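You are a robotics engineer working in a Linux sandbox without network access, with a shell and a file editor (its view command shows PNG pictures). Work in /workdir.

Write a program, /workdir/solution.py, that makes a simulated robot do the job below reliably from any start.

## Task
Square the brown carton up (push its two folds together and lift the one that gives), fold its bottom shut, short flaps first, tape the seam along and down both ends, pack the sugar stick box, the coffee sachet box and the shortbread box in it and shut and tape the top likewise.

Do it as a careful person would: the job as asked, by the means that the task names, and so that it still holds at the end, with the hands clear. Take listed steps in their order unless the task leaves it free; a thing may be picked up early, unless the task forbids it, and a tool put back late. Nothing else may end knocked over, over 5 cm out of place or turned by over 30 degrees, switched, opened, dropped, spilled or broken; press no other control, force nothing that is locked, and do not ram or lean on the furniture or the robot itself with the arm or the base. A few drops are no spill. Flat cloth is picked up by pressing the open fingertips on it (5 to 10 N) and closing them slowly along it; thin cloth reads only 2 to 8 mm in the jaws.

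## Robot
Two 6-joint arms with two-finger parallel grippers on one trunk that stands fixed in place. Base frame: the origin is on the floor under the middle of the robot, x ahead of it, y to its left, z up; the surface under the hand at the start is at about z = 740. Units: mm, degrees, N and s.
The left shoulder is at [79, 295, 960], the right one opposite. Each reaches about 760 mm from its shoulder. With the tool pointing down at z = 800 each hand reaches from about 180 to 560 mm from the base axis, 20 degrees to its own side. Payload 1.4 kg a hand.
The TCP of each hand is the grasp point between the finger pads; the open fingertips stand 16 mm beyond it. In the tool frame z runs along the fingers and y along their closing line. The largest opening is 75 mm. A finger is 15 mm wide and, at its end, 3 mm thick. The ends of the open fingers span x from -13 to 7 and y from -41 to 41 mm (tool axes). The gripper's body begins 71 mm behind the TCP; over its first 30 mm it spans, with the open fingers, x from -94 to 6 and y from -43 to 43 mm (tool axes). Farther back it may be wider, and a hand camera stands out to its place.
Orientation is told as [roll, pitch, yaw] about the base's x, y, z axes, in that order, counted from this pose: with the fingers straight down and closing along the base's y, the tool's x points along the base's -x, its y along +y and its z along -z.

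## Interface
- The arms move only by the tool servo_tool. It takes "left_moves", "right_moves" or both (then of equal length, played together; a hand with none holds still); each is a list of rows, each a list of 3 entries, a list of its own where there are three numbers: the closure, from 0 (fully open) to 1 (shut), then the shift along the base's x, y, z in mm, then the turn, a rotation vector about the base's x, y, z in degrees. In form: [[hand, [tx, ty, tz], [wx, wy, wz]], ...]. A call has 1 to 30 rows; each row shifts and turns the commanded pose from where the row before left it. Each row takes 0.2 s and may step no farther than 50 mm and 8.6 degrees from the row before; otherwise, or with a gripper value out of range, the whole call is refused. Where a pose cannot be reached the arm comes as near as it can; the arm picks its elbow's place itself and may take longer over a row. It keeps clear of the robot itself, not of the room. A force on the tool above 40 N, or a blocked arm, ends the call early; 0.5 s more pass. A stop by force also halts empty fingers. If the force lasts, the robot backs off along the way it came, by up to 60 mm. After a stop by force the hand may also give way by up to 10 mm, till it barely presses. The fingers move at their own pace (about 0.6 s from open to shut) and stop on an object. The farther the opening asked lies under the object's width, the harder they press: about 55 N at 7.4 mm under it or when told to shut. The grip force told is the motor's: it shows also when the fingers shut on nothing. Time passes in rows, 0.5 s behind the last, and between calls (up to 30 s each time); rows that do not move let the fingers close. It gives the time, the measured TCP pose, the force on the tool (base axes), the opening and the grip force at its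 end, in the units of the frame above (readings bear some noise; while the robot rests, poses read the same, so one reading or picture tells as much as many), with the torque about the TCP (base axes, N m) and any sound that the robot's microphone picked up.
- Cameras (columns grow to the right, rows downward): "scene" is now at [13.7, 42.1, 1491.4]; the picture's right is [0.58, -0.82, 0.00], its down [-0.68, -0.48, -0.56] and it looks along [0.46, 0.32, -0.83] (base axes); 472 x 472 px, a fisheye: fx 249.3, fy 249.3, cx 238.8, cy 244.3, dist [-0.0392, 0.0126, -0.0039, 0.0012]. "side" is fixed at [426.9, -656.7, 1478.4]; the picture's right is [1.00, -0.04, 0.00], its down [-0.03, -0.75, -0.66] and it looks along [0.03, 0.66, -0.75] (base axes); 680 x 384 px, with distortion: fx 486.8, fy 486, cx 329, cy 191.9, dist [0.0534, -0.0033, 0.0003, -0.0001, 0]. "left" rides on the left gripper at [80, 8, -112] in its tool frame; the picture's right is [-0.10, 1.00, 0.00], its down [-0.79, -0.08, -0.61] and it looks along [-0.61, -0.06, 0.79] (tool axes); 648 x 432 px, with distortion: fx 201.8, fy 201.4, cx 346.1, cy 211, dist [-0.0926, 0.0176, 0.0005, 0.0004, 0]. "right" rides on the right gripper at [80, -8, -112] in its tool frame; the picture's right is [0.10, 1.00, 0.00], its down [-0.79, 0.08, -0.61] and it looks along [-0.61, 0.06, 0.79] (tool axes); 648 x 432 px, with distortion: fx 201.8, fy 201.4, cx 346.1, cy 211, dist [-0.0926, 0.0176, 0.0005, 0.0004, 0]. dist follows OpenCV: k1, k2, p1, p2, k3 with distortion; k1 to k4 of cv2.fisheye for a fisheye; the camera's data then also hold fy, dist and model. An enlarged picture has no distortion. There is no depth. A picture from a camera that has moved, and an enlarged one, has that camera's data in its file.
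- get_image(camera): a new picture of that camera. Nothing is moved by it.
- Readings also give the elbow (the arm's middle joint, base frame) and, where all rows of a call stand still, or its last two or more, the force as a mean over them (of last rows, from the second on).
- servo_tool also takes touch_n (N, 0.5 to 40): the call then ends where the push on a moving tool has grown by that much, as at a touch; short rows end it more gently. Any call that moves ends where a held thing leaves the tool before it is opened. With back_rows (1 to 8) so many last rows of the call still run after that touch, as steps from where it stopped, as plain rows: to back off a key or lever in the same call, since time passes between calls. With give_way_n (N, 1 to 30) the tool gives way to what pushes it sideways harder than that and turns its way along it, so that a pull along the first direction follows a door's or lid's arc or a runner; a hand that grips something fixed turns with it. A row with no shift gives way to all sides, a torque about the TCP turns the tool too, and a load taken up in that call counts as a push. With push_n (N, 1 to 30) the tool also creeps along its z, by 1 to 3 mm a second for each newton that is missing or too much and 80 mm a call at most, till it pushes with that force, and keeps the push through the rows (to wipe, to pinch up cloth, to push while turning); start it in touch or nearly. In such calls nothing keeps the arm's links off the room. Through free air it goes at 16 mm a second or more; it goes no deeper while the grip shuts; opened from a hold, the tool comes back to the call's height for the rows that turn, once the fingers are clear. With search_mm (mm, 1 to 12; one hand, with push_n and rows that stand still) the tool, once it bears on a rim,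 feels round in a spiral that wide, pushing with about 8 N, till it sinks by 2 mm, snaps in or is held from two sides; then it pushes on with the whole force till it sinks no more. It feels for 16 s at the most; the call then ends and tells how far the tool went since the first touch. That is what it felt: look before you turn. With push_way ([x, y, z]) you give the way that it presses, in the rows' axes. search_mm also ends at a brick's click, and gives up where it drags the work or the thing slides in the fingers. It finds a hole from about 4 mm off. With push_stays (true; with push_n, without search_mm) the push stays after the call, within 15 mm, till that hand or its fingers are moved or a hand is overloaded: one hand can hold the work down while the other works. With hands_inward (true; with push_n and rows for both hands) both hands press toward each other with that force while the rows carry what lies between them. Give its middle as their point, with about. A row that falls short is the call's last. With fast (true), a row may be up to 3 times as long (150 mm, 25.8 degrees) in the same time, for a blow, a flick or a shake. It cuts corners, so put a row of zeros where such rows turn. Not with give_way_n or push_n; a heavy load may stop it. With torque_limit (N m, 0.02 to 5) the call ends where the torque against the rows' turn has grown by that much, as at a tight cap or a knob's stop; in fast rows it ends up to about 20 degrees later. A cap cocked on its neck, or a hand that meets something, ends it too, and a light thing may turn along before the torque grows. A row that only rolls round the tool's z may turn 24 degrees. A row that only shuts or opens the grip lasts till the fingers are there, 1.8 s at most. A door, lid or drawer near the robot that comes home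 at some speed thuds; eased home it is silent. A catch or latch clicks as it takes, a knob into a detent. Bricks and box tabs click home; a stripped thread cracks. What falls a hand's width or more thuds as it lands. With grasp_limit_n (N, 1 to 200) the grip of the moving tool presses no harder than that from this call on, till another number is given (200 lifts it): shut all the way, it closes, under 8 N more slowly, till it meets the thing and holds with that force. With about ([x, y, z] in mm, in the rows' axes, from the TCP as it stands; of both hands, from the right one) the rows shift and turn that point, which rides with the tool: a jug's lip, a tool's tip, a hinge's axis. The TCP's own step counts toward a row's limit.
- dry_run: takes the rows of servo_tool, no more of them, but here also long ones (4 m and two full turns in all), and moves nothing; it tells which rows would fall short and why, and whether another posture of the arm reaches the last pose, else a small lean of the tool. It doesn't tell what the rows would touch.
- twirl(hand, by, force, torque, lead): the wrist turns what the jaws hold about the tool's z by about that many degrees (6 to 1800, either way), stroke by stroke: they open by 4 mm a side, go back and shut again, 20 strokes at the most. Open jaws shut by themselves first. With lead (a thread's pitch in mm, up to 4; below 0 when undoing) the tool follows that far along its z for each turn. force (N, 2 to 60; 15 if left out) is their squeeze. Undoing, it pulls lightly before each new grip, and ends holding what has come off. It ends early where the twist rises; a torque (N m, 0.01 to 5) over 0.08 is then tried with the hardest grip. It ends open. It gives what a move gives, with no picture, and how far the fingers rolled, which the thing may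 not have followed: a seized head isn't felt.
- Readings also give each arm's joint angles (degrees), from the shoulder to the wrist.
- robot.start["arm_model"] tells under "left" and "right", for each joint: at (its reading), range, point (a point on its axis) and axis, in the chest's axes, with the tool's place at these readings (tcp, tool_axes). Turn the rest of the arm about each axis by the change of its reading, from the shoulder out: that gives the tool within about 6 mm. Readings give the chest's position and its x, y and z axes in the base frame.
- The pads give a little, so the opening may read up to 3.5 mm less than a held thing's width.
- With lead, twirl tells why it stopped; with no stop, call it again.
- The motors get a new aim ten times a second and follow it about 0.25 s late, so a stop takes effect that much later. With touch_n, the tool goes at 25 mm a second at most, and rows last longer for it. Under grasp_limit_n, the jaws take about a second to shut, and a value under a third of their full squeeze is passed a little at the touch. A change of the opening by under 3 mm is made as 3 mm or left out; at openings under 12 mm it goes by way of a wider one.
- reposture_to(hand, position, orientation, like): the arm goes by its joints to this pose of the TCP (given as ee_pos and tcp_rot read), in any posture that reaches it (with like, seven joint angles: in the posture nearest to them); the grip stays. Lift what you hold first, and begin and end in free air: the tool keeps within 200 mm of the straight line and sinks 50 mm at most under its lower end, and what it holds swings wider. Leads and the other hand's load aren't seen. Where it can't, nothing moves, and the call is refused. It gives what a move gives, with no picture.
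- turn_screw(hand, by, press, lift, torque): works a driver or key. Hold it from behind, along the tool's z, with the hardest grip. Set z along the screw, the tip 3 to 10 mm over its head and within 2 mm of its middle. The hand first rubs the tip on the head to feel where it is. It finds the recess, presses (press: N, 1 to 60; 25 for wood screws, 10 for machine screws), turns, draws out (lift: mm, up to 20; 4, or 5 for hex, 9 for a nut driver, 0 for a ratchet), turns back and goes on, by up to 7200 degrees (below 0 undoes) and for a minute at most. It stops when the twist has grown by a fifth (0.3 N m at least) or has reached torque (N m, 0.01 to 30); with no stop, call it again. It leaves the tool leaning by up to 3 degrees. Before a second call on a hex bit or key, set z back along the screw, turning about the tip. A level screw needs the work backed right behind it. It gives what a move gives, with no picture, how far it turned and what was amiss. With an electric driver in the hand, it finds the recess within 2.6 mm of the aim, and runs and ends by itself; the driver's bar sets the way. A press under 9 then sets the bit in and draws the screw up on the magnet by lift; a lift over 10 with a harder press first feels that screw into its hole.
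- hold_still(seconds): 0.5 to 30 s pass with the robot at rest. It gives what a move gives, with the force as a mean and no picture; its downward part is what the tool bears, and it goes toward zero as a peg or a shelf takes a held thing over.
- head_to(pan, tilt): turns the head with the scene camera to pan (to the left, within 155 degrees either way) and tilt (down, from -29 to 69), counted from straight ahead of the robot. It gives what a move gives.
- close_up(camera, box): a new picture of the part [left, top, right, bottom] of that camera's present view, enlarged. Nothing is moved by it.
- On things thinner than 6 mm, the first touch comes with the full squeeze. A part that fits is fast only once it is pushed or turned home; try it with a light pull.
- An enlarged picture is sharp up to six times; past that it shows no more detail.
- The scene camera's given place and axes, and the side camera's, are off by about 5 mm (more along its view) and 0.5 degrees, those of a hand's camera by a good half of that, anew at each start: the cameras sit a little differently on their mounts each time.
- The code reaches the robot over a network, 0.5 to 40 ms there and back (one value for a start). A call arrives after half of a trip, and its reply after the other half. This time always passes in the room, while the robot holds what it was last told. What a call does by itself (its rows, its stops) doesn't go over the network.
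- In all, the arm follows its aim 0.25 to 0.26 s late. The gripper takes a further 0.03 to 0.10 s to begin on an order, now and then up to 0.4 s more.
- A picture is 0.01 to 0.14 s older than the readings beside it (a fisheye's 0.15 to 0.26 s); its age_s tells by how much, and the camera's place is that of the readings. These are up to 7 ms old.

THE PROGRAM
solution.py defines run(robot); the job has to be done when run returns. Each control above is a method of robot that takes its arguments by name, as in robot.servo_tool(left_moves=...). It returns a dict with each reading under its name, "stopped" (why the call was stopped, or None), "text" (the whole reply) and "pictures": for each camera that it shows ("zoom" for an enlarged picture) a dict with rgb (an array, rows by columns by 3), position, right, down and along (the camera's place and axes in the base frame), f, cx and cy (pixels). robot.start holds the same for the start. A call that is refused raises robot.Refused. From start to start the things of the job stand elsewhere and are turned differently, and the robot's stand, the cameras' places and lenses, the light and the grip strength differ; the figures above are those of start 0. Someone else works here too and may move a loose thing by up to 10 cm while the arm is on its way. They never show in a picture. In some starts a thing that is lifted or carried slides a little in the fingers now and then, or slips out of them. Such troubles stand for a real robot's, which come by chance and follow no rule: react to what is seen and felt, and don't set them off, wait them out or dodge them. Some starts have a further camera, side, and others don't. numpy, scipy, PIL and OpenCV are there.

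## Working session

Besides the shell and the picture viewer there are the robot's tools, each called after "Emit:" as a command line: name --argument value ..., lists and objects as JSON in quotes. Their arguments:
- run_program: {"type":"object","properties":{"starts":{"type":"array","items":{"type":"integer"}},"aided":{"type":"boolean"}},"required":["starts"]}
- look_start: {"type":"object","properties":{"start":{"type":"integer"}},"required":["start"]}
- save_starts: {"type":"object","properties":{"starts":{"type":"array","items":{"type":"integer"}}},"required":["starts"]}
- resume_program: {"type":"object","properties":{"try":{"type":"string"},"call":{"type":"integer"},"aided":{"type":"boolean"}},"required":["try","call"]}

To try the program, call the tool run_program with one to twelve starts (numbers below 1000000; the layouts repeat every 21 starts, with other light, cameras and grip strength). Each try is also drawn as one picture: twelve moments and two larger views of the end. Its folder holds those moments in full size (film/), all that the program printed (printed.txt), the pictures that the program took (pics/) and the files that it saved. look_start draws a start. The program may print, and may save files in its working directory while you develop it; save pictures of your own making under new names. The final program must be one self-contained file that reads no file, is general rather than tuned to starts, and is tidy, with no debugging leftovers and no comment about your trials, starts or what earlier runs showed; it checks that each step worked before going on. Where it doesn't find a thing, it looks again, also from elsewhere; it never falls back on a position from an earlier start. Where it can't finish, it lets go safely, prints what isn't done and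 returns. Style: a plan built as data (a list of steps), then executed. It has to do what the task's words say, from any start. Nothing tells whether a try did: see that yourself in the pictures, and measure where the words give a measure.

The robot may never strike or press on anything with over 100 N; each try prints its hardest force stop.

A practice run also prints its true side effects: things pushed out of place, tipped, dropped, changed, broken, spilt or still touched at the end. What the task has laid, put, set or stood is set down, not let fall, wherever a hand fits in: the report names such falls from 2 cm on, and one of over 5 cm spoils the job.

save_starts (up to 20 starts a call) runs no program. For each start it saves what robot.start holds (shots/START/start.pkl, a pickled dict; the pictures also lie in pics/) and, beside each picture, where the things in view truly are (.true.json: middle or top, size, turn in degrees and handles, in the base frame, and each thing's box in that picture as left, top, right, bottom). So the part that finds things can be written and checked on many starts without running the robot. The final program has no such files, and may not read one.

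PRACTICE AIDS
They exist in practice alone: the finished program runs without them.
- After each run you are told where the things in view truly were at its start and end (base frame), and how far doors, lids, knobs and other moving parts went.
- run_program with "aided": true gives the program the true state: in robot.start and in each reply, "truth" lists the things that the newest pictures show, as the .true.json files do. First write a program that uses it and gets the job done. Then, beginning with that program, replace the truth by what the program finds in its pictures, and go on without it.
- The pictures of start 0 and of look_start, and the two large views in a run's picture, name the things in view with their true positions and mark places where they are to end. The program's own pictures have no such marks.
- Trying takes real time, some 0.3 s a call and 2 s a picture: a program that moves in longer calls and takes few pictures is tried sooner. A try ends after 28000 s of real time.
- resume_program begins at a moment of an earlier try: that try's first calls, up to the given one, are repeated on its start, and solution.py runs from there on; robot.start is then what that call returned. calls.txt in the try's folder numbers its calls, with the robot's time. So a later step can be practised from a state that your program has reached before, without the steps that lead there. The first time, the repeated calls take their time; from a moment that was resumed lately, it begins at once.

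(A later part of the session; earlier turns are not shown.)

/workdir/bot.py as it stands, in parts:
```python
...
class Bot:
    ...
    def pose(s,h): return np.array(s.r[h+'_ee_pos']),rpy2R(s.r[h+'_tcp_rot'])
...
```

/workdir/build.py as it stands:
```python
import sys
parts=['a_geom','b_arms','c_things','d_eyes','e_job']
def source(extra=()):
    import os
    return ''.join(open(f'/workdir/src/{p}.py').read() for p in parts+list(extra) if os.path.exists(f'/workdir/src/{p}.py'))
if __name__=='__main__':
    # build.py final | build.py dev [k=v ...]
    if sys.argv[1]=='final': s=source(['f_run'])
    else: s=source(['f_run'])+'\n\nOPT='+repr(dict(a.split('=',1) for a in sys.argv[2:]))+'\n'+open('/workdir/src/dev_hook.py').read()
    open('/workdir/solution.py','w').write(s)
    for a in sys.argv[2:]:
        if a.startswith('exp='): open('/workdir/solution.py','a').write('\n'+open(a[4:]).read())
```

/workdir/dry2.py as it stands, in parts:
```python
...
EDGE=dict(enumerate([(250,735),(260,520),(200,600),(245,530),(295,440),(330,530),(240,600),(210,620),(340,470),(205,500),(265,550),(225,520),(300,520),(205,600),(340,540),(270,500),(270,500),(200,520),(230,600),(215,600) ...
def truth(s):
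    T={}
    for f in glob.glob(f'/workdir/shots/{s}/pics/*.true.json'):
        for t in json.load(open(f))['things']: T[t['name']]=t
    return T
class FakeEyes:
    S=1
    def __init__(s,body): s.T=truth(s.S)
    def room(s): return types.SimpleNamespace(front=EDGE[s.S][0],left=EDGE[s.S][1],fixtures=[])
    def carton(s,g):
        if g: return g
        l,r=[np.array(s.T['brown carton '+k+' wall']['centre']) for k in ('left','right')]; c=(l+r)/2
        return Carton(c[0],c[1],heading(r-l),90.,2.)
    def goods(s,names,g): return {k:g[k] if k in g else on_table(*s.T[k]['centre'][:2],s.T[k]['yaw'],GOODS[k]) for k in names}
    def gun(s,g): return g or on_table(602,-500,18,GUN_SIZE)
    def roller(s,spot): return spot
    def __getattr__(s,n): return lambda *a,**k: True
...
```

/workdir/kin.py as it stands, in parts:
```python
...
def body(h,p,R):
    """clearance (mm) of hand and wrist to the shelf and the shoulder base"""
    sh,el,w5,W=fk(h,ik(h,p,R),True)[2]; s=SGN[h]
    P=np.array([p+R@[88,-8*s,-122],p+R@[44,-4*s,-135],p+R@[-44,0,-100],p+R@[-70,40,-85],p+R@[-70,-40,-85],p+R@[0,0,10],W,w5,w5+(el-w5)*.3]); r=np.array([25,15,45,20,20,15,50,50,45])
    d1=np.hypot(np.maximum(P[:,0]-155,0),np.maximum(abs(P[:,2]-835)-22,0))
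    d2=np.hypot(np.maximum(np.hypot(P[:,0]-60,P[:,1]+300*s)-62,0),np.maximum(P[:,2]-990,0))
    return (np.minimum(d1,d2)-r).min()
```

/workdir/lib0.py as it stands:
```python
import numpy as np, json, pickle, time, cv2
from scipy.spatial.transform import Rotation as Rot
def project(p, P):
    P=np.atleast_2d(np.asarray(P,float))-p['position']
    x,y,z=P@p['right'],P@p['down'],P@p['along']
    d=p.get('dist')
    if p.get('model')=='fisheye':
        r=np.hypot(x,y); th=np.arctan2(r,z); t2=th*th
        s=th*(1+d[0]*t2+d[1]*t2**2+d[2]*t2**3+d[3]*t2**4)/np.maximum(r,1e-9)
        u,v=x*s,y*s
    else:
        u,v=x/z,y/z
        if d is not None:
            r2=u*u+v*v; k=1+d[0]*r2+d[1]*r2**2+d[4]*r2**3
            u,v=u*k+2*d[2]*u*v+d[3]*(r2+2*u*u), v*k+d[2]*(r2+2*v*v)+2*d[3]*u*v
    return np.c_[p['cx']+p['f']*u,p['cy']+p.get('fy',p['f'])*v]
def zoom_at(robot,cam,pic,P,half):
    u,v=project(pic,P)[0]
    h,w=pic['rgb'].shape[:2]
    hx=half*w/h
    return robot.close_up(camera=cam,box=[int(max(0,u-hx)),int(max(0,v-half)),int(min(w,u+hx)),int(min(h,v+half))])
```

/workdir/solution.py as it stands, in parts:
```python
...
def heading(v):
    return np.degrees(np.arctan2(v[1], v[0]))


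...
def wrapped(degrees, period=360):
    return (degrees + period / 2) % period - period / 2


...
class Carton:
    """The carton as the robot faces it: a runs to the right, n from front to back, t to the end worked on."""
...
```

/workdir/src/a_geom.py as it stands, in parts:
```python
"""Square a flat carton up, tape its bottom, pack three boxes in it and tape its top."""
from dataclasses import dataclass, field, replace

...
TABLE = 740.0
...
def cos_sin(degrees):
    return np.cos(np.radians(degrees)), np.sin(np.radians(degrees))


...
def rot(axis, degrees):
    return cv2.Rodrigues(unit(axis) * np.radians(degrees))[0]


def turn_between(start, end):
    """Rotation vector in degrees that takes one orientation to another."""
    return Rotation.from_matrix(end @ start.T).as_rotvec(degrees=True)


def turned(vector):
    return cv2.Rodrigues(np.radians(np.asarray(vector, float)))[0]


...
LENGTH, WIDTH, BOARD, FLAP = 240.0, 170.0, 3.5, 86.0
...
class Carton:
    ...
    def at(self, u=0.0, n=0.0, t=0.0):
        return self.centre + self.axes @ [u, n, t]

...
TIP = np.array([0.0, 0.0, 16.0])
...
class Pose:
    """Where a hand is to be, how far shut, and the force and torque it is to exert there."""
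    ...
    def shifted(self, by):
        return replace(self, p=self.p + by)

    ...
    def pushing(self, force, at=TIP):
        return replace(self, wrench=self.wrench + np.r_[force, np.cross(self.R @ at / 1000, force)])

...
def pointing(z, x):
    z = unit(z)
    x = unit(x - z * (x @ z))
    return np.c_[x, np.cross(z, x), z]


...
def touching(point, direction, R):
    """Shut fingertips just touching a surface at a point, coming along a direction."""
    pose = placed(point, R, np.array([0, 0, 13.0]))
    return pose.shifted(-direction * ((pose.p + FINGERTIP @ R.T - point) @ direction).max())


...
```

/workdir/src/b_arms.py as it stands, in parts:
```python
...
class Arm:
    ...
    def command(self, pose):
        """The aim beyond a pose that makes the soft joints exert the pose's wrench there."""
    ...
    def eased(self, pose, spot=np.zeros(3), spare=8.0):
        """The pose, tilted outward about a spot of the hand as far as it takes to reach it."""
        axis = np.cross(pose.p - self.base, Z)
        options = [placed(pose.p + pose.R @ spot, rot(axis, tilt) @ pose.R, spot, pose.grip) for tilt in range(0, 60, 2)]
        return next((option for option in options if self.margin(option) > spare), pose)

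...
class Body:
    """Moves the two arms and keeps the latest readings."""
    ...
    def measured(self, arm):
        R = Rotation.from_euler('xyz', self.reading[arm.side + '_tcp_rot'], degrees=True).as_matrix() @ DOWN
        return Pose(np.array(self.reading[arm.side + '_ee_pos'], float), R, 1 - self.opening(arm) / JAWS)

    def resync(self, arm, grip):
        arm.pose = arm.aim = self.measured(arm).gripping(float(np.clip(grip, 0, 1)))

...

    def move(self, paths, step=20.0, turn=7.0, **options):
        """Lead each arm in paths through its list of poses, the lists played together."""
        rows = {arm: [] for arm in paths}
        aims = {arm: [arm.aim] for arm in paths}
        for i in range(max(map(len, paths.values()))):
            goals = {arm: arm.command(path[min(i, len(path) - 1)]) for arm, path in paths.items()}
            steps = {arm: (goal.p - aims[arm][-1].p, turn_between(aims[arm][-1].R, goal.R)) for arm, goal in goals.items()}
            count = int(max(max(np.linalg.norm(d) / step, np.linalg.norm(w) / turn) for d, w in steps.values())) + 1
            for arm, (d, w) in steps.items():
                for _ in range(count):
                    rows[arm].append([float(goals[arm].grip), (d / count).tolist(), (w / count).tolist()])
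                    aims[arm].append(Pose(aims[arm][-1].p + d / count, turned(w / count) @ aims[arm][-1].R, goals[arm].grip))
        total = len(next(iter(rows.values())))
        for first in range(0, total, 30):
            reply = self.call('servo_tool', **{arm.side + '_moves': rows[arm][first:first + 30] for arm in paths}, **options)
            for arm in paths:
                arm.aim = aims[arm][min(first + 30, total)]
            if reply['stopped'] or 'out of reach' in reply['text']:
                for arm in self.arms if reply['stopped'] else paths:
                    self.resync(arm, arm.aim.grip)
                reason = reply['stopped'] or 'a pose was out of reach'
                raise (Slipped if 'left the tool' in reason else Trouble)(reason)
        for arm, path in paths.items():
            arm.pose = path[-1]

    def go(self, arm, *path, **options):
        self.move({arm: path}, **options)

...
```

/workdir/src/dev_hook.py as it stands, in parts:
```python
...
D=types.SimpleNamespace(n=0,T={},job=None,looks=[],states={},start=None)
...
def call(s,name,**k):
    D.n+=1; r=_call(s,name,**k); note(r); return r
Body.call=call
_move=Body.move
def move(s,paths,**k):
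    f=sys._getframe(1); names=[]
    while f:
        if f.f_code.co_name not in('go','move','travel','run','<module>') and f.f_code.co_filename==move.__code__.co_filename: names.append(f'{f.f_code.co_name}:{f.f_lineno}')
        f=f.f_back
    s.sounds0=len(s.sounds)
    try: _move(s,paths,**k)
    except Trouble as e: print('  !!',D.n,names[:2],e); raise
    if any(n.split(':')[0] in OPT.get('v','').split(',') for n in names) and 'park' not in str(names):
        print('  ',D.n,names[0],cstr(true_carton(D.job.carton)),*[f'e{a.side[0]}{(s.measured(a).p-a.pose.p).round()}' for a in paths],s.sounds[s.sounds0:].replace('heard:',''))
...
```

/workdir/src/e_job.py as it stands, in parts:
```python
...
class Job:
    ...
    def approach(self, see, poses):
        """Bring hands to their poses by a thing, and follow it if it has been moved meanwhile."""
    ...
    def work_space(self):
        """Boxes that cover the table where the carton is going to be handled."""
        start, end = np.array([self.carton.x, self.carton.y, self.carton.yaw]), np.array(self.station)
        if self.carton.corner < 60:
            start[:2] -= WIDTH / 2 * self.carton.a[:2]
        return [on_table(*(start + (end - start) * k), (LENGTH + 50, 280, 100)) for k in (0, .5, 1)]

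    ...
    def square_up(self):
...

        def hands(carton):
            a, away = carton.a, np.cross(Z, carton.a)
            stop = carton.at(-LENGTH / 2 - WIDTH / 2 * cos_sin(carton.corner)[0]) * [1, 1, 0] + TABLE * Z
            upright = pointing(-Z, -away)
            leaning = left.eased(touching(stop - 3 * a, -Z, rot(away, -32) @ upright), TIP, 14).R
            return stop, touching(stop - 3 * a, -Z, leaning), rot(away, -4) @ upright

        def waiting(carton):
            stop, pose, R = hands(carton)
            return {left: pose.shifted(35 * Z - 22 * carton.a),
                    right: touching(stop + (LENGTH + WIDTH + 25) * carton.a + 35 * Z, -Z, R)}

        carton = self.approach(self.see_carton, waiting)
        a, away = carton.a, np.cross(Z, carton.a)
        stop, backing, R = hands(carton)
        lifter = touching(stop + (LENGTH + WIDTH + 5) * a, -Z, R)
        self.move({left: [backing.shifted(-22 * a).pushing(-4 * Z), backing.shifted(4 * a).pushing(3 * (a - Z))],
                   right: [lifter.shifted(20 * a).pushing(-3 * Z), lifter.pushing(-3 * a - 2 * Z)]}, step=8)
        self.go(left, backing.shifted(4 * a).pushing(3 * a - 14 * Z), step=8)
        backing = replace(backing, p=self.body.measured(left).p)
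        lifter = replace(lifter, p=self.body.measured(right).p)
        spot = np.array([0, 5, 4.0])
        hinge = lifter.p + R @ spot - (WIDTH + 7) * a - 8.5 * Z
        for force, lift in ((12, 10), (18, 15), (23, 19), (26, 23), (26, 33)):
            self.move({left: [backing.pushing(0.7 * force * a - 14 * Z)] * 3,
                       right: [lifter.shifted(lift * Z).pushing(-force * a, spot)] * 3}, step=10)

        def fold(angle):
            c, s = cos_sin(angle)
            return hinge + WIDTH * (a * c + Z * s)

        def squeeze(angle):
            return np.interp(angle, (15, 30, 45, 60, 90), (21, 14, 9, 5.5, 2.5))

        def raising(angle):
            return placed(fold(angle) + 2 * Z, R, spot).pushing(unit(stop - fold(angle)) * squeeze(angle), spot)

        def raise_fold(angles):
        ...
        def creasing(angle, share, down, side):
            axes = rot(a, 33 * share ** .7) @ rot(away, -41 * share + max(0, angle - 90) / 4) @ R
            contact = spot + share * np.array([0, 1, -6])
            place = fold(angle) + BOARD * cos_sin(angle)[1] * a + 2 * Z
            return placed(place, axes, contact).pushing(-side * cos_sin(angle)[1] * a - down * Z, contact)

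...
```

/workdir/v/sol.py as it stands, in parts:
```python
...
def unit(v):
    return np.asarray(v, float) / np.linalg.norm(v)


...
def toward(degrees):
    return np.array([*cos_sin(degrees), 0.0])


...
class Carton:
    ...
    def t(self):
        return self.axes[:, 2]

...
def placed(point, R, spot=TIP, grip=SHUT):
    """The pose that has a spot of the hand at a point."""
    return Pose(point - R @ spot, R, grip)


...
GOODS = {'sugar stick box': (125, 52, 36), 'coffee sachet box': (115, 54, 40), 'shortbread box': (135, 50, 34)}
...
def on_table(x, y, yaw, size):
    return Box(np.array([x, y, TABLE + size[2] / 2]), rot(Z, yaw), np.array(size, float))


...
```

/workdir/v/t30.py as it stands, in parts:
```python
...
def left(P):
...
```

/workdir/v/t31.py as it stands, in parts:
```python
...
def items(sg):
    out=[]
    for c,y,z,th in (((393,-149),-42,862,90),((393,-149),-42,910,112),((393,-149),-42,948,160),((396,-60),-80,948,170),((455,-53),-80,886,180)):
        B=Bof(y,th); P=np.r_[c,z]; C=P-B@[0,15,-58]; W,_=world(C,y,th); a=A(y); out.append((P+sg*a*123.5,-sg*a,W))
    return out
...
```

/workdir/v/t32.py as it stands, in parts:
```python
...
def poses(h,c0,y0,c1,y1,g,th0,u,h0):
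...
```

Emit:
run_program --starts '[1]' --aided true

```text
start 1: the program ran to its end; ended at 51 s after 31 calls; force stops 3, the hardest at 46 N; side effects: none; picture: runs/088_start1/film.png
truly, at the start (base frame, mm): brown carton middle [471.0, -60.0, 742.0], turned -88.0 degrees; sugar stick box middle [330.0, 179.0, 758.0], turned 31.0 degrees; brown carton inside top [427.0, -62.0, 828.0], turned -88.0 degrees; coffee sachet box middle [462.0, 197.0, 760.0], turned -97.0 degrees; shortbread box middle [582.0, 190.0, 757.0], turned 12.0 degrees; brown carton left bottom flap middle [380.0, -29.0, 749.0], turned to 0.0 degrees (shut 90.0, open 0.0); brown carton front bottom flap middle [377.0, -64.0, 742.0], turned to 0.0 degrees (shut 90.0, open 0.0); brown carton back bottom flap middle [384.0, -234.0, 752.0], turned to 0.0 degrees (shut 90.0, open 0.0); brown carton left wall middle [470.0, -25.0, 749.0], turned to 2.0 degrees (shut 90.0, open 0.0); brown carton right bottom flap middle [390.0, -269.0, 745.0], turned to -0.0 degrees (shut 90.0, open 0.0); brown carton back wall middle [478.0, -230.0, 752.0], turned to 178.0 degrees (shut 90.0, open 0.0); brown carton left top flap middle [559.0, -21.0, 749.0], turned to 0.0 degrees (shut 90.0, open 0.0); brown carton right wall middle [480.0, -265.0, 745.0], turned to 2.0 degrees (shut 90.0, open 0.0); brown carton front top flap middle [565.0, -56.0, 742.0], turned to 0.0 degrees (shut 90.0, open 0.0); brown carton back top flap middle [572.0, -226.0, 752.0], turned to 0.0 degrees (shut 90.0, open 0.0); brown carton right top flap middle [570.0, -261.0, 745.0], turned to -0.0 degrees (shut 90.0, open 0.0)
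truly, at the end (base frame, mm): brown carton middle [471.0, -60.0, 742.0], turned -88.0 degrees; sugar stick box middle [330.0, 179.0, 758.0], turned 31.0 degrees; brown carton inside top [427.0, -62.0, 828.0], turned -88.0 degrees; coffee sachet box middle [462.0, 199.0, 760.0], turned -96.0 degrees; shortbread box middle [582.0, 190.0, 757.0], turned 12.0 degrees; brown carton left wall middle [470.0, -25.0, 749.0], turned to 2.0 degrees (shut 90.0, open 0.0); brown carton right bottom flap middle [390.0, -269.0, 745.0], turned to -0.0 degrees (shut 90.0, open 0.0); brown carton left bottom flap middle [380.0, -29.0, 749.0], turned to 0.0 degrees (shut 90.0, open 0.0); brown carton left top flap middle [559.0, -21.0, 749.0], turned to 0.0 degrees (shut 90.0, open 0.0); brown carton back bottom flap middle [384.0, -234.0, 752.0], turned to 0.0 degrees (shut 90.0, open 0.0); brown carton front bottom flap middle [377.0, -64.0, 742.0], turned to 0.0 degrees (shut 90.0, open 0.0); brown carton front top flap middle [565.0, -56.0, 742.0], turned to 0.0 degrees (shut 90.0, open 0.0); brown carton right wall middle [480.0, -265.0, 745.0], turned to 2.0 degrees (shut 90.0, open 0.0); brown carton back wall middle [478.0, -230.0, 752.0], turned to 178.0 degrees (shut 90.0, open 0.0); brown carton right top flap middle [570.0, -261.0, 745.0], turned to -0.0 degrees (shut 90.0, open 0.0); red tape gun middle [602.0, -469.0, 769.0], turned 18.0 degrees
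truly, parts that move: brown carton left bottom flap turns from 90 (shut) to 0 (open) degrees: 0 at the start, 0 to 0 on the way, 0 at the end; brown carton front bottom flap turns from 90 (shut) to 0 (open) degrees: 0 at the start, 0 to 0 on the way, 0 at the end; brown carton back bottom flap turns from 90 (shut) to 0 (open) degrees: 0 at the start, 0 to 0 on the way, 0 at the end; brown carton left wall turns from 90 (shut) to 0 (open) degrees: 2 at the start, 2 to 2 on the way, 2 at the end; brown carton right bottom flap turns from 90 (shut) to 0 (open) degrees: -0 at the start, -0 to -0 on the way, -0 at the end; brown carton back wall turns from 90 (shut) to 0 (open) degrees: 178 at the start, 178 to 178 on the way, 178 at the end; brown carton left top flap turns from 90 (shut) to 0 (open) degrees: 0 at the start, 0 to 0 on the way, 0 at the end; brown carton right wall turns from 90 (shut) to 0 (open) degrees: 2 at the start, 2 to 2 on the way, 2 at the end
down l e[-0.  1.  3.] F[-4.  1.  6.] r e[-0. -0. -1.] F[-0.  0.  0.]
slid l e[-0.  1.  0.] F[-6.  6.  6.] r e[-0. -0. -1.] F[ 1.  0. -0.]
down l e[-3.  0.  2.] F[-3.  0.  6.] r e[-0. -0. -1.] F[ 1.  0. -1.]
slid l e[-5. -5.  0.] F[-11.   4.   7.] r e[-0. -0. -1.] F[ 0. -1.  0.]
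down l e[-3. -2.  2.] F[-5.  1.  5.] r e[-0. -0. -1.] F[0. 0. 0.]
slid l e[-1. -8.  1.] F[ 8. -1. -2.] r e[-0. -1. -1.] F[1. 0. 0.]
down l e[-1.  0.  3.] F[-2.  1.  4.] r e[-0. -1. -1.] F[ 1. -0.  1.]
  !! 20 [] stopped in row 5 (left hand): the force on the tool passed its limit at 40 N (the readings are from after the stop); the commanded pose is now the measured one
stopped in row 5 (left hand): the force on the tool passed its limit at 40 N (the readings are from after the stop); the commanded pose is now the measured one
stop l e[0. 0. 0.] F[ 0. -1.  0.] r e[0. 0. 0.] F[-0. -0. -0.]
press l e[-5.  2. -2.] F[-8.  0. 18.] r e[0. 0. 0.] F[ 0.  0. -0.]
press l e[-4.  4. -2.] F[-2. -0. 17.] r e[0. 0. 0.] F[ 0. -0.  1.]
r over l e[-4.  4. -2.] F[-2. -1. 15.] r e[-0. -1.  1.] F[-6.  3.  1.]
time_s: 42.1
left_ee_pos: [464.5, 104.9, 759.4]
left_tcp_rot: [-31.2, 1.5, 2.7]
left_wrist_force: [2.2, 0.3, -1.3]
left_moment: [-0.12, 0.02, 0.03]
left_grip_width: 0.0
left_finger_force: 0.1
left_joint angles: [13.4, 55.5, 0.0, 80.8, 35.6, 59.7, 18.7]
left_elbow: [291.0, 245.1, 1109.0]
right_ee_pos: [344.8, -419.1, 758.2]
right_tcp_rot: [1.0, -8.7, -0.9]
right_wrist_force: [1.6, -0.3, 3.1]
right_
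after ram l e[-5. -2.  4.] F[ 2.  0. -1.] r e[ -3.   1. -29.] F[ 2. -0.  3.]
later l e[-5. -0.  3.] F[1. 1. 1.] r e[ -1.  -0. -31.] F[-1. -0.  4.]
left zero rows l e[-5. -0.  3.] F[ 2. -0.  1.] r e[ -1.  -0. -31.] F[-0. -0.  3.]
r up l e[-5.  0.  3.] F[ 1. -0.  1.] r e[-4.  0.  1.] F[ 2.  1. -3.]
time_s: 48.5
left_ee_pos: [464.5, 105.8, 758.7]
left_tcp_rot: [-30.8, 1.5, 2.8]
left_wrist_force: [0.9, -0.4, -0.7]
left_moment: [-0.03, 0.0, -0.03]
left_grip_width: 0.0
left_finger_force: 0.0
left_joint angles: [13.4, 55.5, 0.0, 80.8, 35.6, 60.1, 18.8]
left_elbow: [291.0, 245.1, 1109.0]
right_ee_pos: [342.6, -418.2, 757.6]
right_tcp_rot: [1.1, -8.0, -1.0]
right_wrist_force: [2.3, -0.9, 2.6]
right
after ram both l e[-5. -1.  4.] F[ 1. -0. -1.] r e[ -5.   2. -29.] F[ 2. -1.  3.]
later l e[-5. -1.  3.] F[0. 0. 0.] r e[  1.  -1. -30.] F[ 2. -1.  3.]
left zero rows l e[-5. -1.  3.] F[ 0. -0. -0.] r e[  1.  -1. -30.] F[ 1. -1.  3.]
```

```bash
cd /workdir
python3 - <<'EOF'
p='src/b_arms.py'; s=open(p).read()
i=s.index("    def move(self, paths"); j=s.index("    def go(self, arm")
s=s[:i]+'''    def play(self, paths, step, turn, options):
        """Play the lists of poses in paths together; gives why it ended early, if it did, and at which pose."""
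        rows, aims, stage = {arm: [] for arm in paths}, {arm: [arm.aim] for arm in paths}, []
        for i in range(max(map(len, paths.values()))):
            goals = {arm: arm.command(path[min(i, len(path) - 1)]) for arm, path in paths.items()}
            steps = {arm: (goal.p - aims[arm][-1].p, turn_between(aims[arm][-1].R, goal.R)) for arm, goal in goals.items()}
            count = int(max(max(np.linalg.norm(d) / step, np.linalg.norm(w) / turn) for d, w in steps.values())) + 1
            stage += [i] * count
            for arm, (d, w) in steps.items():
                for _ in range(count):
                    rows[arm].append([float(goals[arm].grip), (d / count).tolist(), (w / count).tolist()])
                    aims[arm].append(Pose(aims[arm][-1].p + d / count, turned(w / count) @ aims[arm][-1].R, goals[arm].grip))
        for first in range(0, len(stage), 30):
            reply = self.call('servo_tool', **{arm.side + '_moves': rows[arm][first:first + 30] for arm in paths}, **options)
            row = re.search(r'row (\\d+)', reply['stopped'] or '')
            last = min(first + (int(row[1]) if row else 30), len(stage))
            for arm in paths:
                arm.aim = aims[arm][last]
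            if reply['stopped'] or 'out of reach' in reply['text']:
                for arm in self.arms if reply['stopped'] else paths:
                    self.resync(arm, arm.aim.grip)
                return reply['stopped'] or 'a pose was out of reach', stage[last - 1]
        for arm, path in paths.items():
            arm.pose = path[-1]
        return None, None

    def move(self, paths, step=20.0, turn=7.0, **options):
        """Lead arms through their lists of poses. A stop relaxes both arms, so an idle one takes up its push again."""
        idle = {arm: [arm.pose] for arm in self.arms if arm not in paths and arm.pose.wrench.any()}
        reason, stage = self.play(paths, step, turn, options)
        if reason and idle:
            self.play(idle, 20, 7, {})
        if reason and 'force' in reason:
            reason, _ = self.play({arm: path[min(stage, len(path) - 1):] for arm, path in paths.items()}, step * .6, turn, options)
        if reason:
            raise (Slipped if 'left the tool' in reason else Trouble)(reason)

'''+s[j:]
open(p,'w').write(s)
p='src/a_geom.py'; s=open(p).read()
s=s.replace("from dataclasses import","import re\nfrom dataclasses import")
open(p,'w').write(s)
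p='src/e_job.py'; s=open(p).read()
i=s.index("        def hands(carton):"); j=s.index("        spot = np.array([0, 5, 4.0])")
s=s[:i]+'''        def hands(carton):
            """Where the left fold is to be pushed to, the finger that stops it there, and the one by the right fold."""
            a, away = carton.a, np.cross(Z, carton.a)
            reach = LENGTH / 2 + WIDTH / 2 * cos_sin(carton.corner)[0]
            stop = carton.at(-reach - 14) * [1, 1, 0] + TABLE * Z
            upright = pointing(-Z, -away)
            leaning = left.eased(touching(stop - 3 * a, -Z, rot(away, -32) @ upright), TIP, 14).R
            return stop, touching(stop - 3 * a, -Z, leaning), touching(stop + (2 * reach + 36) * a, -Z, rot(away, -4) @ upright)

        def waiting(carton):
            _, backing, lifter = hands(carton)
            return {left: backing.shifted(35 * Z), right: lifter.shifted(35 * Z)}

        carton = self.approach(self.see_carton, waiting)
        a, away = carton.a, np.cross(Z, carton.a)
        stop, backing, lifter = hands(carton)
        R = lifter.R
        self.move({left: [backing.shifted(8 * Z), backing.pushing(-4 * Z), backing.pushing(-14 * Z)],
                   right: [lifter.shifted(8 * Z), lifter.pushing(-3 * Z)]}, step=8)
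        backing = replace(backing, p=self.body.measured(left).p)
        lifter = lifter.shifted((self.body.measured(right).p - lifter.p) * Z)
        self.go(right, lifter.shifted(1.5 * Z), lifter.shifted(1.5 * Z - 31 * a).pushing(-4 * a), step=7)
        lifter = replace(lifter, p=self.body.measured(right).p * [1, 1, 0] + lifter.p * Z)
'''+s[j:]
s=s.replace("""        if self.carton.corner < 60:
            start[:2] -= WIDTH / 2 * self.carton.a[:2]
        return [on_table(*(start + (end - start) * k), (LENGTH + 50, 280, 100)) for k in (0, .5, 1)]""","""        finger = []
        if self.carton.corner < 60:
            start[:2] -= (WIDTH / 2 + 14) * self.carton.a[:2]
            finger = [on_table(*(start[:2] - (LENGTH / 2 + 25) * self.carton.a[:2]), start[2], (60, 110, 100))]
        return finger + [on_table(*(start + (end - start) * k), (LENGTH + 50, 280, 100)) for k in (0, .5, 1)]""")
open(p,'w').write(s)
p='src/dev_hook.py'; s=open(p).read()
s=s.replace("_move=Body.move\n","""_play=Body.play
def play(s,*a):
    r=_play(s,*a)
    if r[0]: print('  stop',D.n,r[0][:110])
    return r
Body.play=play
_move=Body.move
""").replace("except Trouble as e: print('  !!',D.n,names[:2],e); raise","except Trouble as e: print('  !!',D.n,names[:2],str(e)[:60]); raise")
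open(p,'w').write(s)
EOF
python3 dry2.py 5 1; python3 build.py dev v=square_up,stand_up upto=5
```

```text
1 look round t=10
1 set the goods ready t=10
    square_up:846 err(109, 'right') 
    square_up:846 err(123, 'right') 
    square_up:846 err(123, 'right') 
    raise_fold:860<square_up:869 err(100, 'right') 
    raise_fold:860<square_up:873 m(-1, 'right', 8, 'q3') 
1 square the carton up TROUBLE reach raise_fold:860<square_up:873 (-1, 'right', 8, 'q3')
```

Emit:
run_program --starts '[1]' --aided true

```text
start 1: the program ran to its end; ended at 43 s after 22 calls; force stops 0; side effects: order carton is still touched; order carton right is still touched; order carton left is still touched; picture: runs/089_start1/film.png
truly, at the start (base frame, mm): brown carton middle [471.0, -60.0, 742.0], turned -88.0 degrees; sugar stick box middle [330.0, 179.0, 758.0], turned 31.0 degrees; brown carton inside top [427.0, -62.0, 828.0], turned -88.0 degrees; coffee sachet box middle [462.0, 197.0, 760.0], turned -97.0 degrees; shortbread box middle [582.0, 190.0, 757.0], turned 12.0 degrees; brown carton left bottom flap middle [380.0, -29.0, 749.0], turned to 0.0 degrees (shut 90.0, open 0.0); brown carton front bottom flap middle [377.0, -64.0, 742.0], turned to 0.0 degrees (shut 90.0, open 0.0); brown carton back bottom flap middle [384.0, -234.0, 752.0], turned to 0.0 degrees (shut 90.0, open 0.0); brown carton left wall middle [470.0, -25.0, 749.0], turned to 2.0 degrees (shut 90.0, open 0.0); brown carton right bottom flap middle [390.0, -269.0, 745.0], turned to -0.0 degrees (shut 90.0, open 0.0); brown carton back wall middle [478.0, -230.0, 752.0], turned to 178.0 degrees (shut 90.0, open 0.0); brown carton left top flap middle [559.0, -21.0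, 749.0], turned to 0.0 degrees (shut 90.0, open 0.0); brown carton right wall middle [480.0, -265.0, 745.0], turned to 2.0 degrees (shut 90.0, open 0.0); brown carton front top flap middle [565.0, -56.0, 742.0], turned to 0.0 degrees (shut 90.0, open 0.0); brown carton back top flap middle [572.0, -226.0, 752.0], turned to 0.0 degrees (shut 90.0, open 0.0); brown carton right top flap middle [570.0, -261.0, 745.0], turned to -0.0 degrees (shut 90.0, open 0.0)
truly, at the end (base frame, mm): brown carton middle [470.0, -43.0, 742.0], turned -86.0 degrees; sugar stick box middle [330.0, 179.0, 758.0], turned 31.0 degrees; brown carton inside top [426.0, -46.0, 829.0], turned -86.0 degrees; coffee sachet box middle [462.0, 197.0, 760.0], turned -97.0 degrees; shortbread box middle [582.0, 190.0, 757.0], turned 12.0 degrees; brown carton left wall middle [466.0, 19.0, 806.0], turned to 45.6 degrees (shut 90.0, open 0.0); brown carton right wall middle [484.0, -223.0, 803.0], turned to 45.6 degrees (shut 90.0, open 0.0); brown carton left bottom flap middle [376.0, 12.0, 806.0], turned to 0.0 degrees (shut 90.0, open 0.0); brown carton back wall middle [479.0, -161.0, 867.0], turned to 134.4 degrees (shut 90.0, open 0.0); brown carton left top flap middle [555.0, 26.0, 806.0], turned to 0.0 degrees (shut 90.0, open 0.0); brown carton right top flap middle [573.0, -216.0, 803.0], turned to -0.0 degrees (shut 90.0, open 0.0); brown carton right bottom flap middle [394.0, -230.0, 803.0], turned to -0.0 degrees (shut 90.0, open 0.0); brown carton back top flap middle [573.0, -154.0, 867.0], turned to 0.0 degrees (shut 90.0, open 0.0); brown carton back bottom flap middle [385.0, -168.0, 867.0], turned to 0.0 degrees (shut 90.0, open 0.0); brown carton front bottom flap middle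 [377.0, -49.0, 742.0], turned to 0.0 degrees (shut 90.0, open 0.0); brown carton front top flap middle [564.0, -36.0, 742.0], turned to 0.0 degrees (shut 90.0, open 0.0)
truly, parts that move: brown carton left bottom flap turns from 90 (shut) to 0 (open) degrees: 0 at the start, 0 to 0 on the way, 0 at the end; brown carton front bottom flap turns from 90 (shut) to 0 (open) degrees: 0 at the start, 0 to 0 on the way, 0 at the end; brown carton back bottom flap turns from 90 (shut) to 0 (open) degrees: 0 at the start, 0 to 0 on the way, 0 at the end; brown carton left wall turns from 90 (shut) to 0 (open) degrees: 2 at the start, 2 to 45.6 on the way, 45.6 at the end; brown carton right bottom flap turns from 90 (shut) to 0 (open) degrees: -0 at the start, -0 to -0 on the way, -0 at the end; brown carton back wall turns from 90 (shut) to 0 (open) degrees: 178 at the start, 134.4 to 178 on the way, 134.4 at the end; brown carton left top flap turns from 90 (shut) to 0 (open) degrees: 0 at the start, 0 to 0 on the way, 0 at the end; brown carton right wall turns from 90 (shut) to 0 (open) degrees: 2 at the start, 2 to 45.6 on the way, 45.6 at the end
0 #8 t=12 look round: (475,-145) yaw -88 tip 90 al 2   
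1 #9 t=12 set the goods ready: (475,-145) yaw -88 tip 90 al 2   
   12 approach:617 (475,-145) yaw -88 tip 90 al 2  el[ 1. -2.  3.] 
   13 approach:617 (475,-145) yaw -88 tip 90 al 2  er[1. 2. 3.] 
   15 square_up:837 (475,-145) yaw -88 tip 90 al 2  el[-3.  3. -2.] er[-1.  1.  0.] 
   16 square_up:841 (473,-130) yaw -87 tip 90 al 2  er[ 1.  5. -1.] 
   17 square_up:846 (474,-128) yaw -87 tip 90 al 2  el[-5. -3.  1.] er[ 2.  5. -5.] 
   18 square_up:846 (475,-128) yaw -86 tip 90 roll 2 dz 6 al 2  el[-6. -4.  2.] er[ 4.  8. -4.] 
   19 square_up:846 (476,-127) yaw -86 tip 90 al 8  el[-6. -5.  2.] er[ 6. 11. -2.] 
   20 square_up:846 (476,-126) yaw -86 tip 90 al 9  el[-6. -5.  2.] er[ 7. 13. -1.] 
   21 square_up:846 (476,-125) yaw -86 tip 90 al 14  el[-6. -5.  2.] er[ 7. 15.  1.] 
   22 raise_fold:860 (475,-102) yaw -86 tip 90 al 46  el[-5. -1.  1.] er[ 6. -2.  2.] 
  !! 22 ['raise_fold:860', 'square_up:873'] the right hand cannot reach [ 477. -158.  920.]
FAILED square the carton up: the right hand cannot reach [ 477. -158.  920.] | 22 (475,-102) yaw -86 tip 90 al 46
```

```bash
cd /workdir && python3 - <<'EOF'
p='src/e_job.py'; s=open(p).read()
s=s.replace("""            return placed(fold(angle) + 2 * Z, R, spot).pushing(unit(stop - fold(angle)) * squeeze(angle), spot)
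""","""            axes = rot(a, np.interp(angle, (40, 90), (0, 20))) @ R
            return placed(fold(angle) + 2 * Z, axes, spot).pushing(unit(stop - fold(angle)) * squeeze(angle), spot)
""")
s=s.replace("axes = rot(a, 33 * share ** .7) @","axes = rot(a, 20 + 13 * share) @")
open(p,'w').write(s)
EOF
time python3 dry2.py 4 $(seq 0 20) 2>&1 | grep -v "err(" | cut -c1-200
```

```text
    carry coffee sachet box [395. 153.] -> [500. 200.] 0
    square_up:875 m(3, 'right', 9, 'q3') 
    square_up:879 m(0, 'right', 3, 'q3') 
0 square the carton up TROUBLE reach square_up:879 (0, 'right', 3, 'q3')
    carry coffee sachet box [410. 192.] -> [425. 225.] 0
2 stand it bottom up TROUBLE the left hand cannot reach [184.  64. 930.]
    carry sugar stick box [438. 166.] -> [395. 225.] -90
    carry shortbread box [648. 229.] -> [595. 250.] 45
    square_up:875 m(-2, 'right', 8, 'q3') 
3 square the carton up TROUBLE reach square_up:875 (-2, 'right', 8, 'q3')
    carry sugar stick box [353.  84.] -> [345. 200.] -90
    carry shortbread box [474.  52.] -> [495. 150.] -45
Traceback (most recent call last):
  File "/workdir/dry2.py", line 102, in <module>
    for S in sys.argv[2:]: run(int(S),int(sys.argv[1]),len(sys.argv)>3)
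                           ~~~^^^^^^^^^^^^^^^^^^^^^^^^^^^^^^^^^^^^^^^^^
  File "/workdir/dry2.py", line 97, in run
    try: step(job,*a)
         ~~~~^^^^^^^^
  File "sol", line 659, in survey
  File "sol", line 598, in see_carton
  File "/workdir/dry2.py", line 20, in carton
    l,r=[np.array(s.T['brown carton '+k+' wall']['centre']) for k in ('left','right')]; c=(l+r)/2
                  ~~~^^^^^^^^^^^^^^^^^^^^^^^^^^^
KeyError: 'brown carton right wall'
real	0m18.861s
user	0m17.867s
sys	0m0.162s
```

```bash
cd /workdir && cat > v/t42.py <<'EOF'
import sys; sys.path.insert(0,'/workdir')
from dry2 import *
for S in range(21):
    T=truth(S); t=T['brown carton']; c=np.array(t['centre'][:2],float); yaw=t['yaw']; a=toward(yaw)[:2]
    g=T.get('red tape gun'); 
    print(S,'mid',(c+85*a).round(),'yaw',yaw,'L',(c-120*a).round(),'R',(c+290*a).round(),'edge',EDGE[S],'gun',g and (g['centre'][:2],g['yaw']),'|',*[(int(T[k]['centre'][0]),int(T[k]['centre'][1])) for k in GOODS if k in T])
EOF
python3 v/t42.py; grep -ho "lW=[0-9.]*" runs/01[0-9]*/printed.txt runs/02[0-4]*/printed.txt | sort | uniq -c | sort -k2 -t= -n | head
```

```text
0 mid [ 412. -130.] yaw -94.0 L [426.  75.] R [ 398. -334.] edge (250, 735) gun None | (376, 278) (395, 153) (524, 367)
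1 mid [ 474. -145.] yaw -88.0 L [467.  60.] R [ 481. -350.] edge (260, 520) gun None | (330, 179) (462, 197) (582, 190)
2 mid [ 339. -130.] yaw -90.0 L [339.  75.] R [ 339. -335.] edge (200, 600) gun None | (318, 294) (410, 192) (564, 231)
3 mid [ 495. -100.] yaw -90.0 L [495. 105.] R [ 495. -305.] edge (245, 530) gun None | (438, 166) (497, 315) (648, 229)
4 mid [ 475. -286.] yaw -102.0 L [518. -86.] R [ 433. -487.] edge (295, 440) gun None | (353, 84) (551, 236) (474, 52)
5 mid [ 486. -254.] yaw -81.0 L [454. -51.] R [ 518. -456.] edge (330, 530) gun None | (483, 202) (754, 114) (615, 42)
     10 lW=2.0
      1 lW=6.2
     16 lW=6.3
      1 lW=12.7
      1 lW=13.9
      7 lW=18.5
      6 lW=21.4
      1 lW=23.5
      6 lW=24.2
      2 lW=25.5Traceback (most recent call last):
  File "/workdir/v/t42.py", line 4, in <module>
    T=truth(S); t=T['brown carton']; c=np.array(t['centre'][:2],float); yaw=t['yaw']; a=toward(yaw)[:2]
                  ~^^^^^^^^^^^^^^^^
KeyError: 'brown carton'
```

```bash
cd /workdir && cat > v/t42.py <<'EOF'
import sys; sys.path.insert(0,'/workdir')
from dry2 import *
for S in range(21):
    T=truth(S); c=flat_truth(T); a=c.a[:2]; m=np.array([c.x,c.y])
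    g=T.get('red tape gun'); 
    print(S,'mid',m.round(),'yaw',round(c.yaw),'L',(m-205*a).round(),'R',(m+205*a).round(),'edge',EDGE[S],'gun',g and (g['centre'][:2],g['yaw']),'|',*[(int(T[k]['centre'][0]),int(T[k]['centre'][1])) for k in GOODS if k in T])
EOF
python3 - <<'EOF'
p='/workdir/dry2.py'; s=open(p).read()
s=s.replace("class FakeEyes:","""def flat_truth(T):
    for k,u in (('brown carton',-85),('brown carton left wall',-120),('brown carton right wall',120),('brown carton back wall',85)):
        if k in T:
            yaw=wrapped(T[k]['yaw']+90,180)-90; c=np.array(T[k]['centre'])-u*toward(yaw); return Carton(c[0],c[1],yaw,90.,2.)
    for side,u in (('front',-85),('left',-120),('right',120),('back',85)):
        for end,t in (('bottom',-92),('top',92)):
            k=f'brown carton {side} {end} flap'
            if k in T:
                yaw=wrapped(heading(T[k]['axis'])+90,180)-90; c=np.array(T[k]['centre'])-u*toward(yaw)-t*toward(yaw+90); return Carton(c[0],c[1],yaw,90.,2.)
class FakeEyes:""")
s=s.replace("""        l,r=[np.array(s.T['brown carton '+k+' wall']['centre']) for k in ('left','right')]; c=(l+r)/2
        return Carton(c[0],c[1],heading(r-l),90.,2.)""","        return flat_truth(s.T)")
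open(p,'w').write(s)
EOF
python3 v/t42.py; grep -l "gpose\|roller" runs/01*/solution.py runs/02[0-4]*/solution.py
```

```text
0 mid [ 412. -130.] yaw -94 L [426.  75.] R [ 398. -334.] edge (250, 735) gun None | (376, 278) (395, 153) (524, 367)
1 mid [ 474. -145.] yaw -88 L [467.  60.] R [ 481. -350.] edge (260, 520) gun None | (330, 179) (462, 197) (582, 190)
2 mid [ 339. -130.] yaw -90 L [339.  75.] R [ 339. -335.] edge (200, 600) gun None | (318, 294) (410, 192) (564, 231)
3 mid [ 495. -100.] yaw -90 L [495. 105.] R [ 495. -305.] edge (245, 530) gun None | (438, 166) (497, 315) (648, 229)
4 mid [ 475. -286.] yaw -102 L [518. -86.] R [ 433. -487.] edge (295, 440) gun None | (353, 84) (551, 236) (474, 52)
5 mid [ 486. -254.] yaw -81 L [454. -51.] R [ 518. -456.] edge (330, 530) gun None | (483, 202) (754, 114) (615, 42)
runs/018_start11/solution.py
runs/019_start11/solution.py
runs/020_start11/solution.py
runs/021_start11/solution.pyTraceback (most recent call last):
  File "/workdir/v/t42.py", line 4, in <module>
    T=truth(S); c=flat_truth(T); a=c.a[:2]; m=np.array([c.x,c.y])
                  ~~~~~~~~~~^^^
  File "/workdir/dry2.py", line 17, in flat_truth
    yaw=wrapped(T[k]['yaw']+90,180)-90; c=np.array(T[k]['centre'])-u*toward(yaw); return Carton(c[0],c[1],yaw,90.,2.)
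                ~~~~^^^^^^^
KeyError: 'yaw'
```

```bash
cd /workdir && cat v/t24.py | head -20; python3 - <<'EOF'
import sys; sys.path.insert(0,'/workdir')
from dry2 import *
T=truth(6)
for k,v in T.items(): print(k,{a:b for a,b in v.items() if a not in('name','box','pixels')})
EOF
grep -h "lW" runs/018*/printed.txt runs/019*/printed.txt runs/020*/printed.txt runs/021*/printed.txt | head; cat runs/020*/printed.txt | cut -c1-200 | tail -12
```

```text
import json,glob,numpy as np,cv2
ims=[]
for s in range(21):
    T={}
    for f in glob.glob(f'shots/{s}/pics/*.true.json'):
        for t in json.load(open(f))['things']: T[t['name']]=t
    print(s,' | '.join(f"{k.split()[0] if 'gun' not in k else 'gun'} {t['centre'][0]:.0f},{t['centre'][1]:.0f} {t['yaw']:.0f}" for k,t in sorted(T.items()) if k=='brown carton' or 'carton' not in k))
sugar stick box {'centre': [317.0, 215.0, 758.0], 'size': [125.0, 52.0, 36.0], 'yaw': -178.0, 'tilt': 0, 'foot_top_z': [740.0, 776.0]}
brown carton inside {'top': [455.0, 9.0, 828.0], 'size': [228.0, 158.0], 'yaw': -123.0}
coffee sachet box {'centre': [440.0, 288.0, 760.0], 'size': [115.0, 54.0, 40.0], 'yaw': -81.0, 'tilt': 0, 'foot_top_z': [740.0, 780.0]}
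shortbread box {'centre': [564.0, 182.0, 757.0], 'size': [135.0, 50.0, 34.0], 'yaw': 5.0, 'tilt': 0, 'foot_top_z': [740.0, 774.0]}
brown carton back bottom flap {'centre': [321.0, -106.0, 752.0], 'handles': [[271.0, -120.0, 752.0]], 'moves': 'turns', 'axis': [-0.55, -0.84, 0.0], 'pivot': [357.0, -130.0, 752.0], 'now': 0.0, 'shut_open': [90.0, 0.0]}
brown carton right bottom flap {'centre': [305.0, -138.0, 745.0], 'handles': [[291.0, -96.0, 744.0]], 'moves': 'turns', 'axis': [0.55, 0.84, -0.03], 'pivot': [341.0, -161.0, 745.0], 'now': -0.0, 'shut_open': [90.0, 0.0]}
brown carton back wall {'centre': [400.0, -157.0, 752.0], 'moves': 'turns', 'axis': [-0.84, 0.55, 0.0], 'pivot': [334.0, -258.0, 750.0], 'now': 178.0, 'shut_open': [90.0, 0.0]}
brown carton front bottom flap {'centre': [414.0, 36.0, 742.0], 'handles': [[406.0, 88.0, 742.0]], 'moves': 'turns', 'axis': [0.55, 0.84, 0.0], 'pivot': [450.0, 13.0, 742.0], 'now': 0.0, 'shut_open': [90.0, 0.0]}
brown carton right wall {'centre': [381.0, -187.0, 745.0], 'moves': 'turns', 'axis': [-0.84, 0.55, 0.0], 'pivot': [427.0, -116.0, 743.0], 'now': 2.0, 'shut_open': [90.0, 0.0]}
brown carton left bottom flap {'centre': [436.0, 64.0, 749.0], 'handles': [[392.0, 60.0, 750.0]], 'moves': 'turns', 'axis': [-0.55, -0.84, 0.03], 'pivot': [472.0, 40.0, 749.0], 'now': 0.0, 'shut_open': [90.0, 0.0]}
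brown carton left wall {'centre': [512.0, 14.0, 749.0], 'moves': 'turns', 'axis': [-0.84, 0.55, 0.0], 'pivot': [465.0, -57.0, 750.0], 'now': 2.0, 'shut_open': [90.0, 0.0]}
brown carton back top flap {'centre': [478.0, -209.0, 752.0], 'handles': [[508.0, -228.0, 752.0]], 'moves': 'turns', 'axis': [0.55, 0.84, 0.0], 'pivot': [442.0, -185.0, 752.0], 'now': 0.0, 'shut_open': [90.0, 0.0]}
brown carton right top flap {'centre': [456.0, -236.0, 745.0], 'handles': [[485.0, -255.0, 745.0]], 'moves': 'turns', 'axis': [-0.55, -0.84, 0.03], 'pivot': [420.0, -212.0, 745.0], 'now': -0.0, 'shut_open': [90.0, 0.0]}
brown carton front top flap {'centre': [571.0, -66.0, 742.0], 'handles': [[600.0, -85.0, 742.0]], 'moves': 'turns', 'axis': [-0.55, -0.84, 0.0], 'pivot': [535.0, -43.0, 742.0], 'now': 0.0, 'shut_open': [90.0, 0.0]}
brown carton left top flap {'centre': [587.0, -35.0, 749.0], 'handles': [[616.0, -54.0, 749.0]], 'moves': 'turns', 'axis': [0.55, 0.84, -0.03], 'pivot': [551.0, -11.0, 749.0], 'now': 0.0, 'shut_open': [90.0, 0.0]}
#47 t=35.2  r p[ 421.8 -281.8  936. ] e[28.9 -1.8 60.6] er[  7.4 -16.   -1. ] F[ 0.4 -4.  14.7] w21.8 
    roller [ 489.4 -259.4  764. ] u [0.52, 0.11, -0.85]
[{'name': 'red tape gun', 'centre': [460.0, -277.0, 910.0], 'size': [307.0, 125.0, 58.0], 'yaw': 11.0, 'tilt': 97, 'foot_top_z': [746.0, 1075.0], 'n': 48}]
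#49 t=36.6  r p[ 392.4 -282.3  927.2] e[39.5 -2.3 51.8] er[  5.6 -21.4   0.1] F[ 5.5 -1.8 10. ] w21.8 
    roller [ 475.9 -264.8  761.7] u [0.59, 0.09, -0.8]
[{'name': 'red tape gun', 'centre': [433.0, -275.0, 906.0], 'size': [307.0, 125.0, 58.0], 'yaw': 8.0, 'tilt': 95, 'foot_top_z': [746.0, 1066.0], 'n': 50}]
#51 t=38.1  r p[ 348.7 -286.5  921.4] e[45.8 -6.5 46. ] er[  4.6 -23.8  -1. ] F[ 4.   0.3 12.2] w21.8 
    roller [ 439.2 -273.4  759.2] u [0.63, 0.06, -0.78]
[{'name': 'red tape gun', 'centre': [392.0, -282.0, 903.0], 'size': [307.0, 125.0, 58.0], 'yaw': 5.0, 'tilt': 94, 'foot_top_z': [746.0, 1059.0], 'n': 52}]
#53 t=41.5  r p[ 282.3 -281.   990.3] e[ -3.2  -1.  -14.4] er[-2.1  2.6  0.6] F[-0.7  1.5 -7. ] w21.8 
    roller [ 338.8 -286.9  813. ] u [0.46, -0.03, -0.89]
[{'name': 'red tape gun', 'centre': [316.0, -280.0, 956.0], 'size': [307.0, 125.0, 58.0], 'yaw': -4.0, 'tilt': 87, 'foot_top_z': [790.0, 1122.0], 'n': 54}]
```

```bash
cd /workdir && python3 - <<'EOF'
p='/workdir/dry2.py'; s=open(p).read()
i=s.index("def flat_truth"); j=s.index("class FakeEyes")
s=s[:i]+"""def flat_truth(T):
    if 'brown carton left wall' in T and 'brown carton right wall' in T:
        l,r=[np.array(T['brown carton '+k+' wall']['centre']) for k in ('left','right')]; c=(l+r)/2
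        return Carton(c[0],c[1],heading(r-l),90.,2.)
    for side,u in (('front',-85),('left',-120),('right',120),('back',85)):
        for end,t in (('bottom',-92),('top',92)):
            k=f'brown carton {side} {end} flap'
            if k in T:
                yaw=wrapped(heading(T[k]['axis'])+90,180)-90; c=np.array(T[k]['centre'])-u*toward(yaw)-t*toward(yaw+90); return Carton(c[0],c[1],yaw,90.,2.)
"""+s[j:]
open(p,'w').write(s)
EOF
python3 v/t42.py; grep -h "wall turns" -r runs/0[12]* 2>/dev/null | head -2; python3 - <<'EOF'
import json,glob
for f in sorted(glob.glob('/workdir/runs/02[01]*/pics/*.json'))[-3:]: print(f)
EOF
```

```text
0 mid [ 412. -130.] yaw -94 L [425.  75.] R [ 400. -334.] edge (250, 735) gun None | (376, 278) (395, 153) (524, 367)
1 mid [ 475. -145.] yaw -88 L [466.  60.] R [ 484. -350.] edge (260, 520) gun None | (330, 179) (462, 197) (582, 190)
2 mid [ 338. -130.] yaw -90 L [339.  75.] R [ 338. -335.] edge (200, 600) gun None | (318, 294) (410, 192) (564, 231)
3 mid [ 495. -100.] yaw -90 L [495. 105.] R [ 495. -305.] edge (245, 530) gun None | (438, 166) (497, 315) (648, 229)
4 mid [ 474. -286.] yaw -102 L [518. -85.] R [ 431. -486.] edge (295, 440) gun None | (353, 84) (551, 236) (474, 52)
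5 mid [ 485. -254.] yaw -81 L [454. -52.] R [ 515. -457.] edge (330, 530) gun None | (483, 202) (754, 114) (615, 42)
6 mid [446. -86.] yaw -123 L [558.  85.] R [ 335. -258.] edge (240, 600) gun None | (317, 215) (440, 288) (564, 182)
7 mid [ 467. -138.] yaw -89 L [463.  67.] R [ 471. -343.] edge (210, 620) gun None | (324, 317) (484, 147) (641, 289)
8 mid [ 486. -306.] yaw -95 L [ 505. -102.] R [ 466. -511.] edge (340, 470) gun None | (482, 182) (521, 38) (616, 170)
9 mid [ 368. -255.] yaw -77 L [322. -55.] R [ 413. -455.] edge (205, 500) gun None | (351, 130) (514, 32) (654, 10)
10 mid [ 429. -141.] yaw -104 L [478.  58.] R [ 380. -340.] edge (265, 550) gun None | (338, 262) (448, 211) (539, 277)
11 mid [ 367. -222.] yaw -88 L [359. -17.] R [ 376. -427.] edge (225, 520) gun ([540.0, -490.0], 9.0) | (342, 131) (489, 90) (533, 239)
12 mid [ 495. -100.] yaw -90 L [495. 105.] R [ 495. -305.] edge (300, 520) gun None | (373, 221) (495, 245) (629, 278)
13 mid [ 395. -150.] yaw -90 L [395.  55.] R [ 395. -355.] edge (205, 600) gun None | (281, 173) (392, 293) (590, 183)
14 mid [ 496. -254.] yaw -95 L [512. -50.] R [ 479. -459.] edge (340, 540) gun None | (718, -134) (550, 93) (672, 132)
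15 mid [ 478. -204.] yaw -67 L [397. -16.] R [ 560. -392.] edge (270, 500) gun None | (386, 101) (429, 273) (605, 224)
16 mid [ 467. -231.] yaw -82 L [438. -28.] R [ 496. -434.] edge (270, 500) gun None | (340, 111) (509, 90) (620, 212)
17 mid [ 337. -158.] yaw -89 L [334.  46.] R [ 340. -363.] edge (200, 520) gun None | (271, 160) (377, 213) (530, 179)
18 mid [ 372. -168.] yaw -90 L [371.  37.] R [ 372. -372.] edge (230, 600) gun None | (338, 159) (447, 171) (595, 96)
19 mid [ 488. -213.] yaw -69 L [414. -22.] R [ 562. -404.] edge (215, 600) gun None | (308, 67) (484, 119) (437, 260)
20 mid [ 532. -191.] yaw -60 L [429. -14.] R [ 635. -368.] edge (270, 460) gun None | (393, 172) (537, 129) (675, 168)
/workdir/runs/021_start11/pics/064_zoom.json
/workdir/runs/021_start11/pics/066_zoom.json
/workdir/runs/021_start11/pics/067_zoom.json
```

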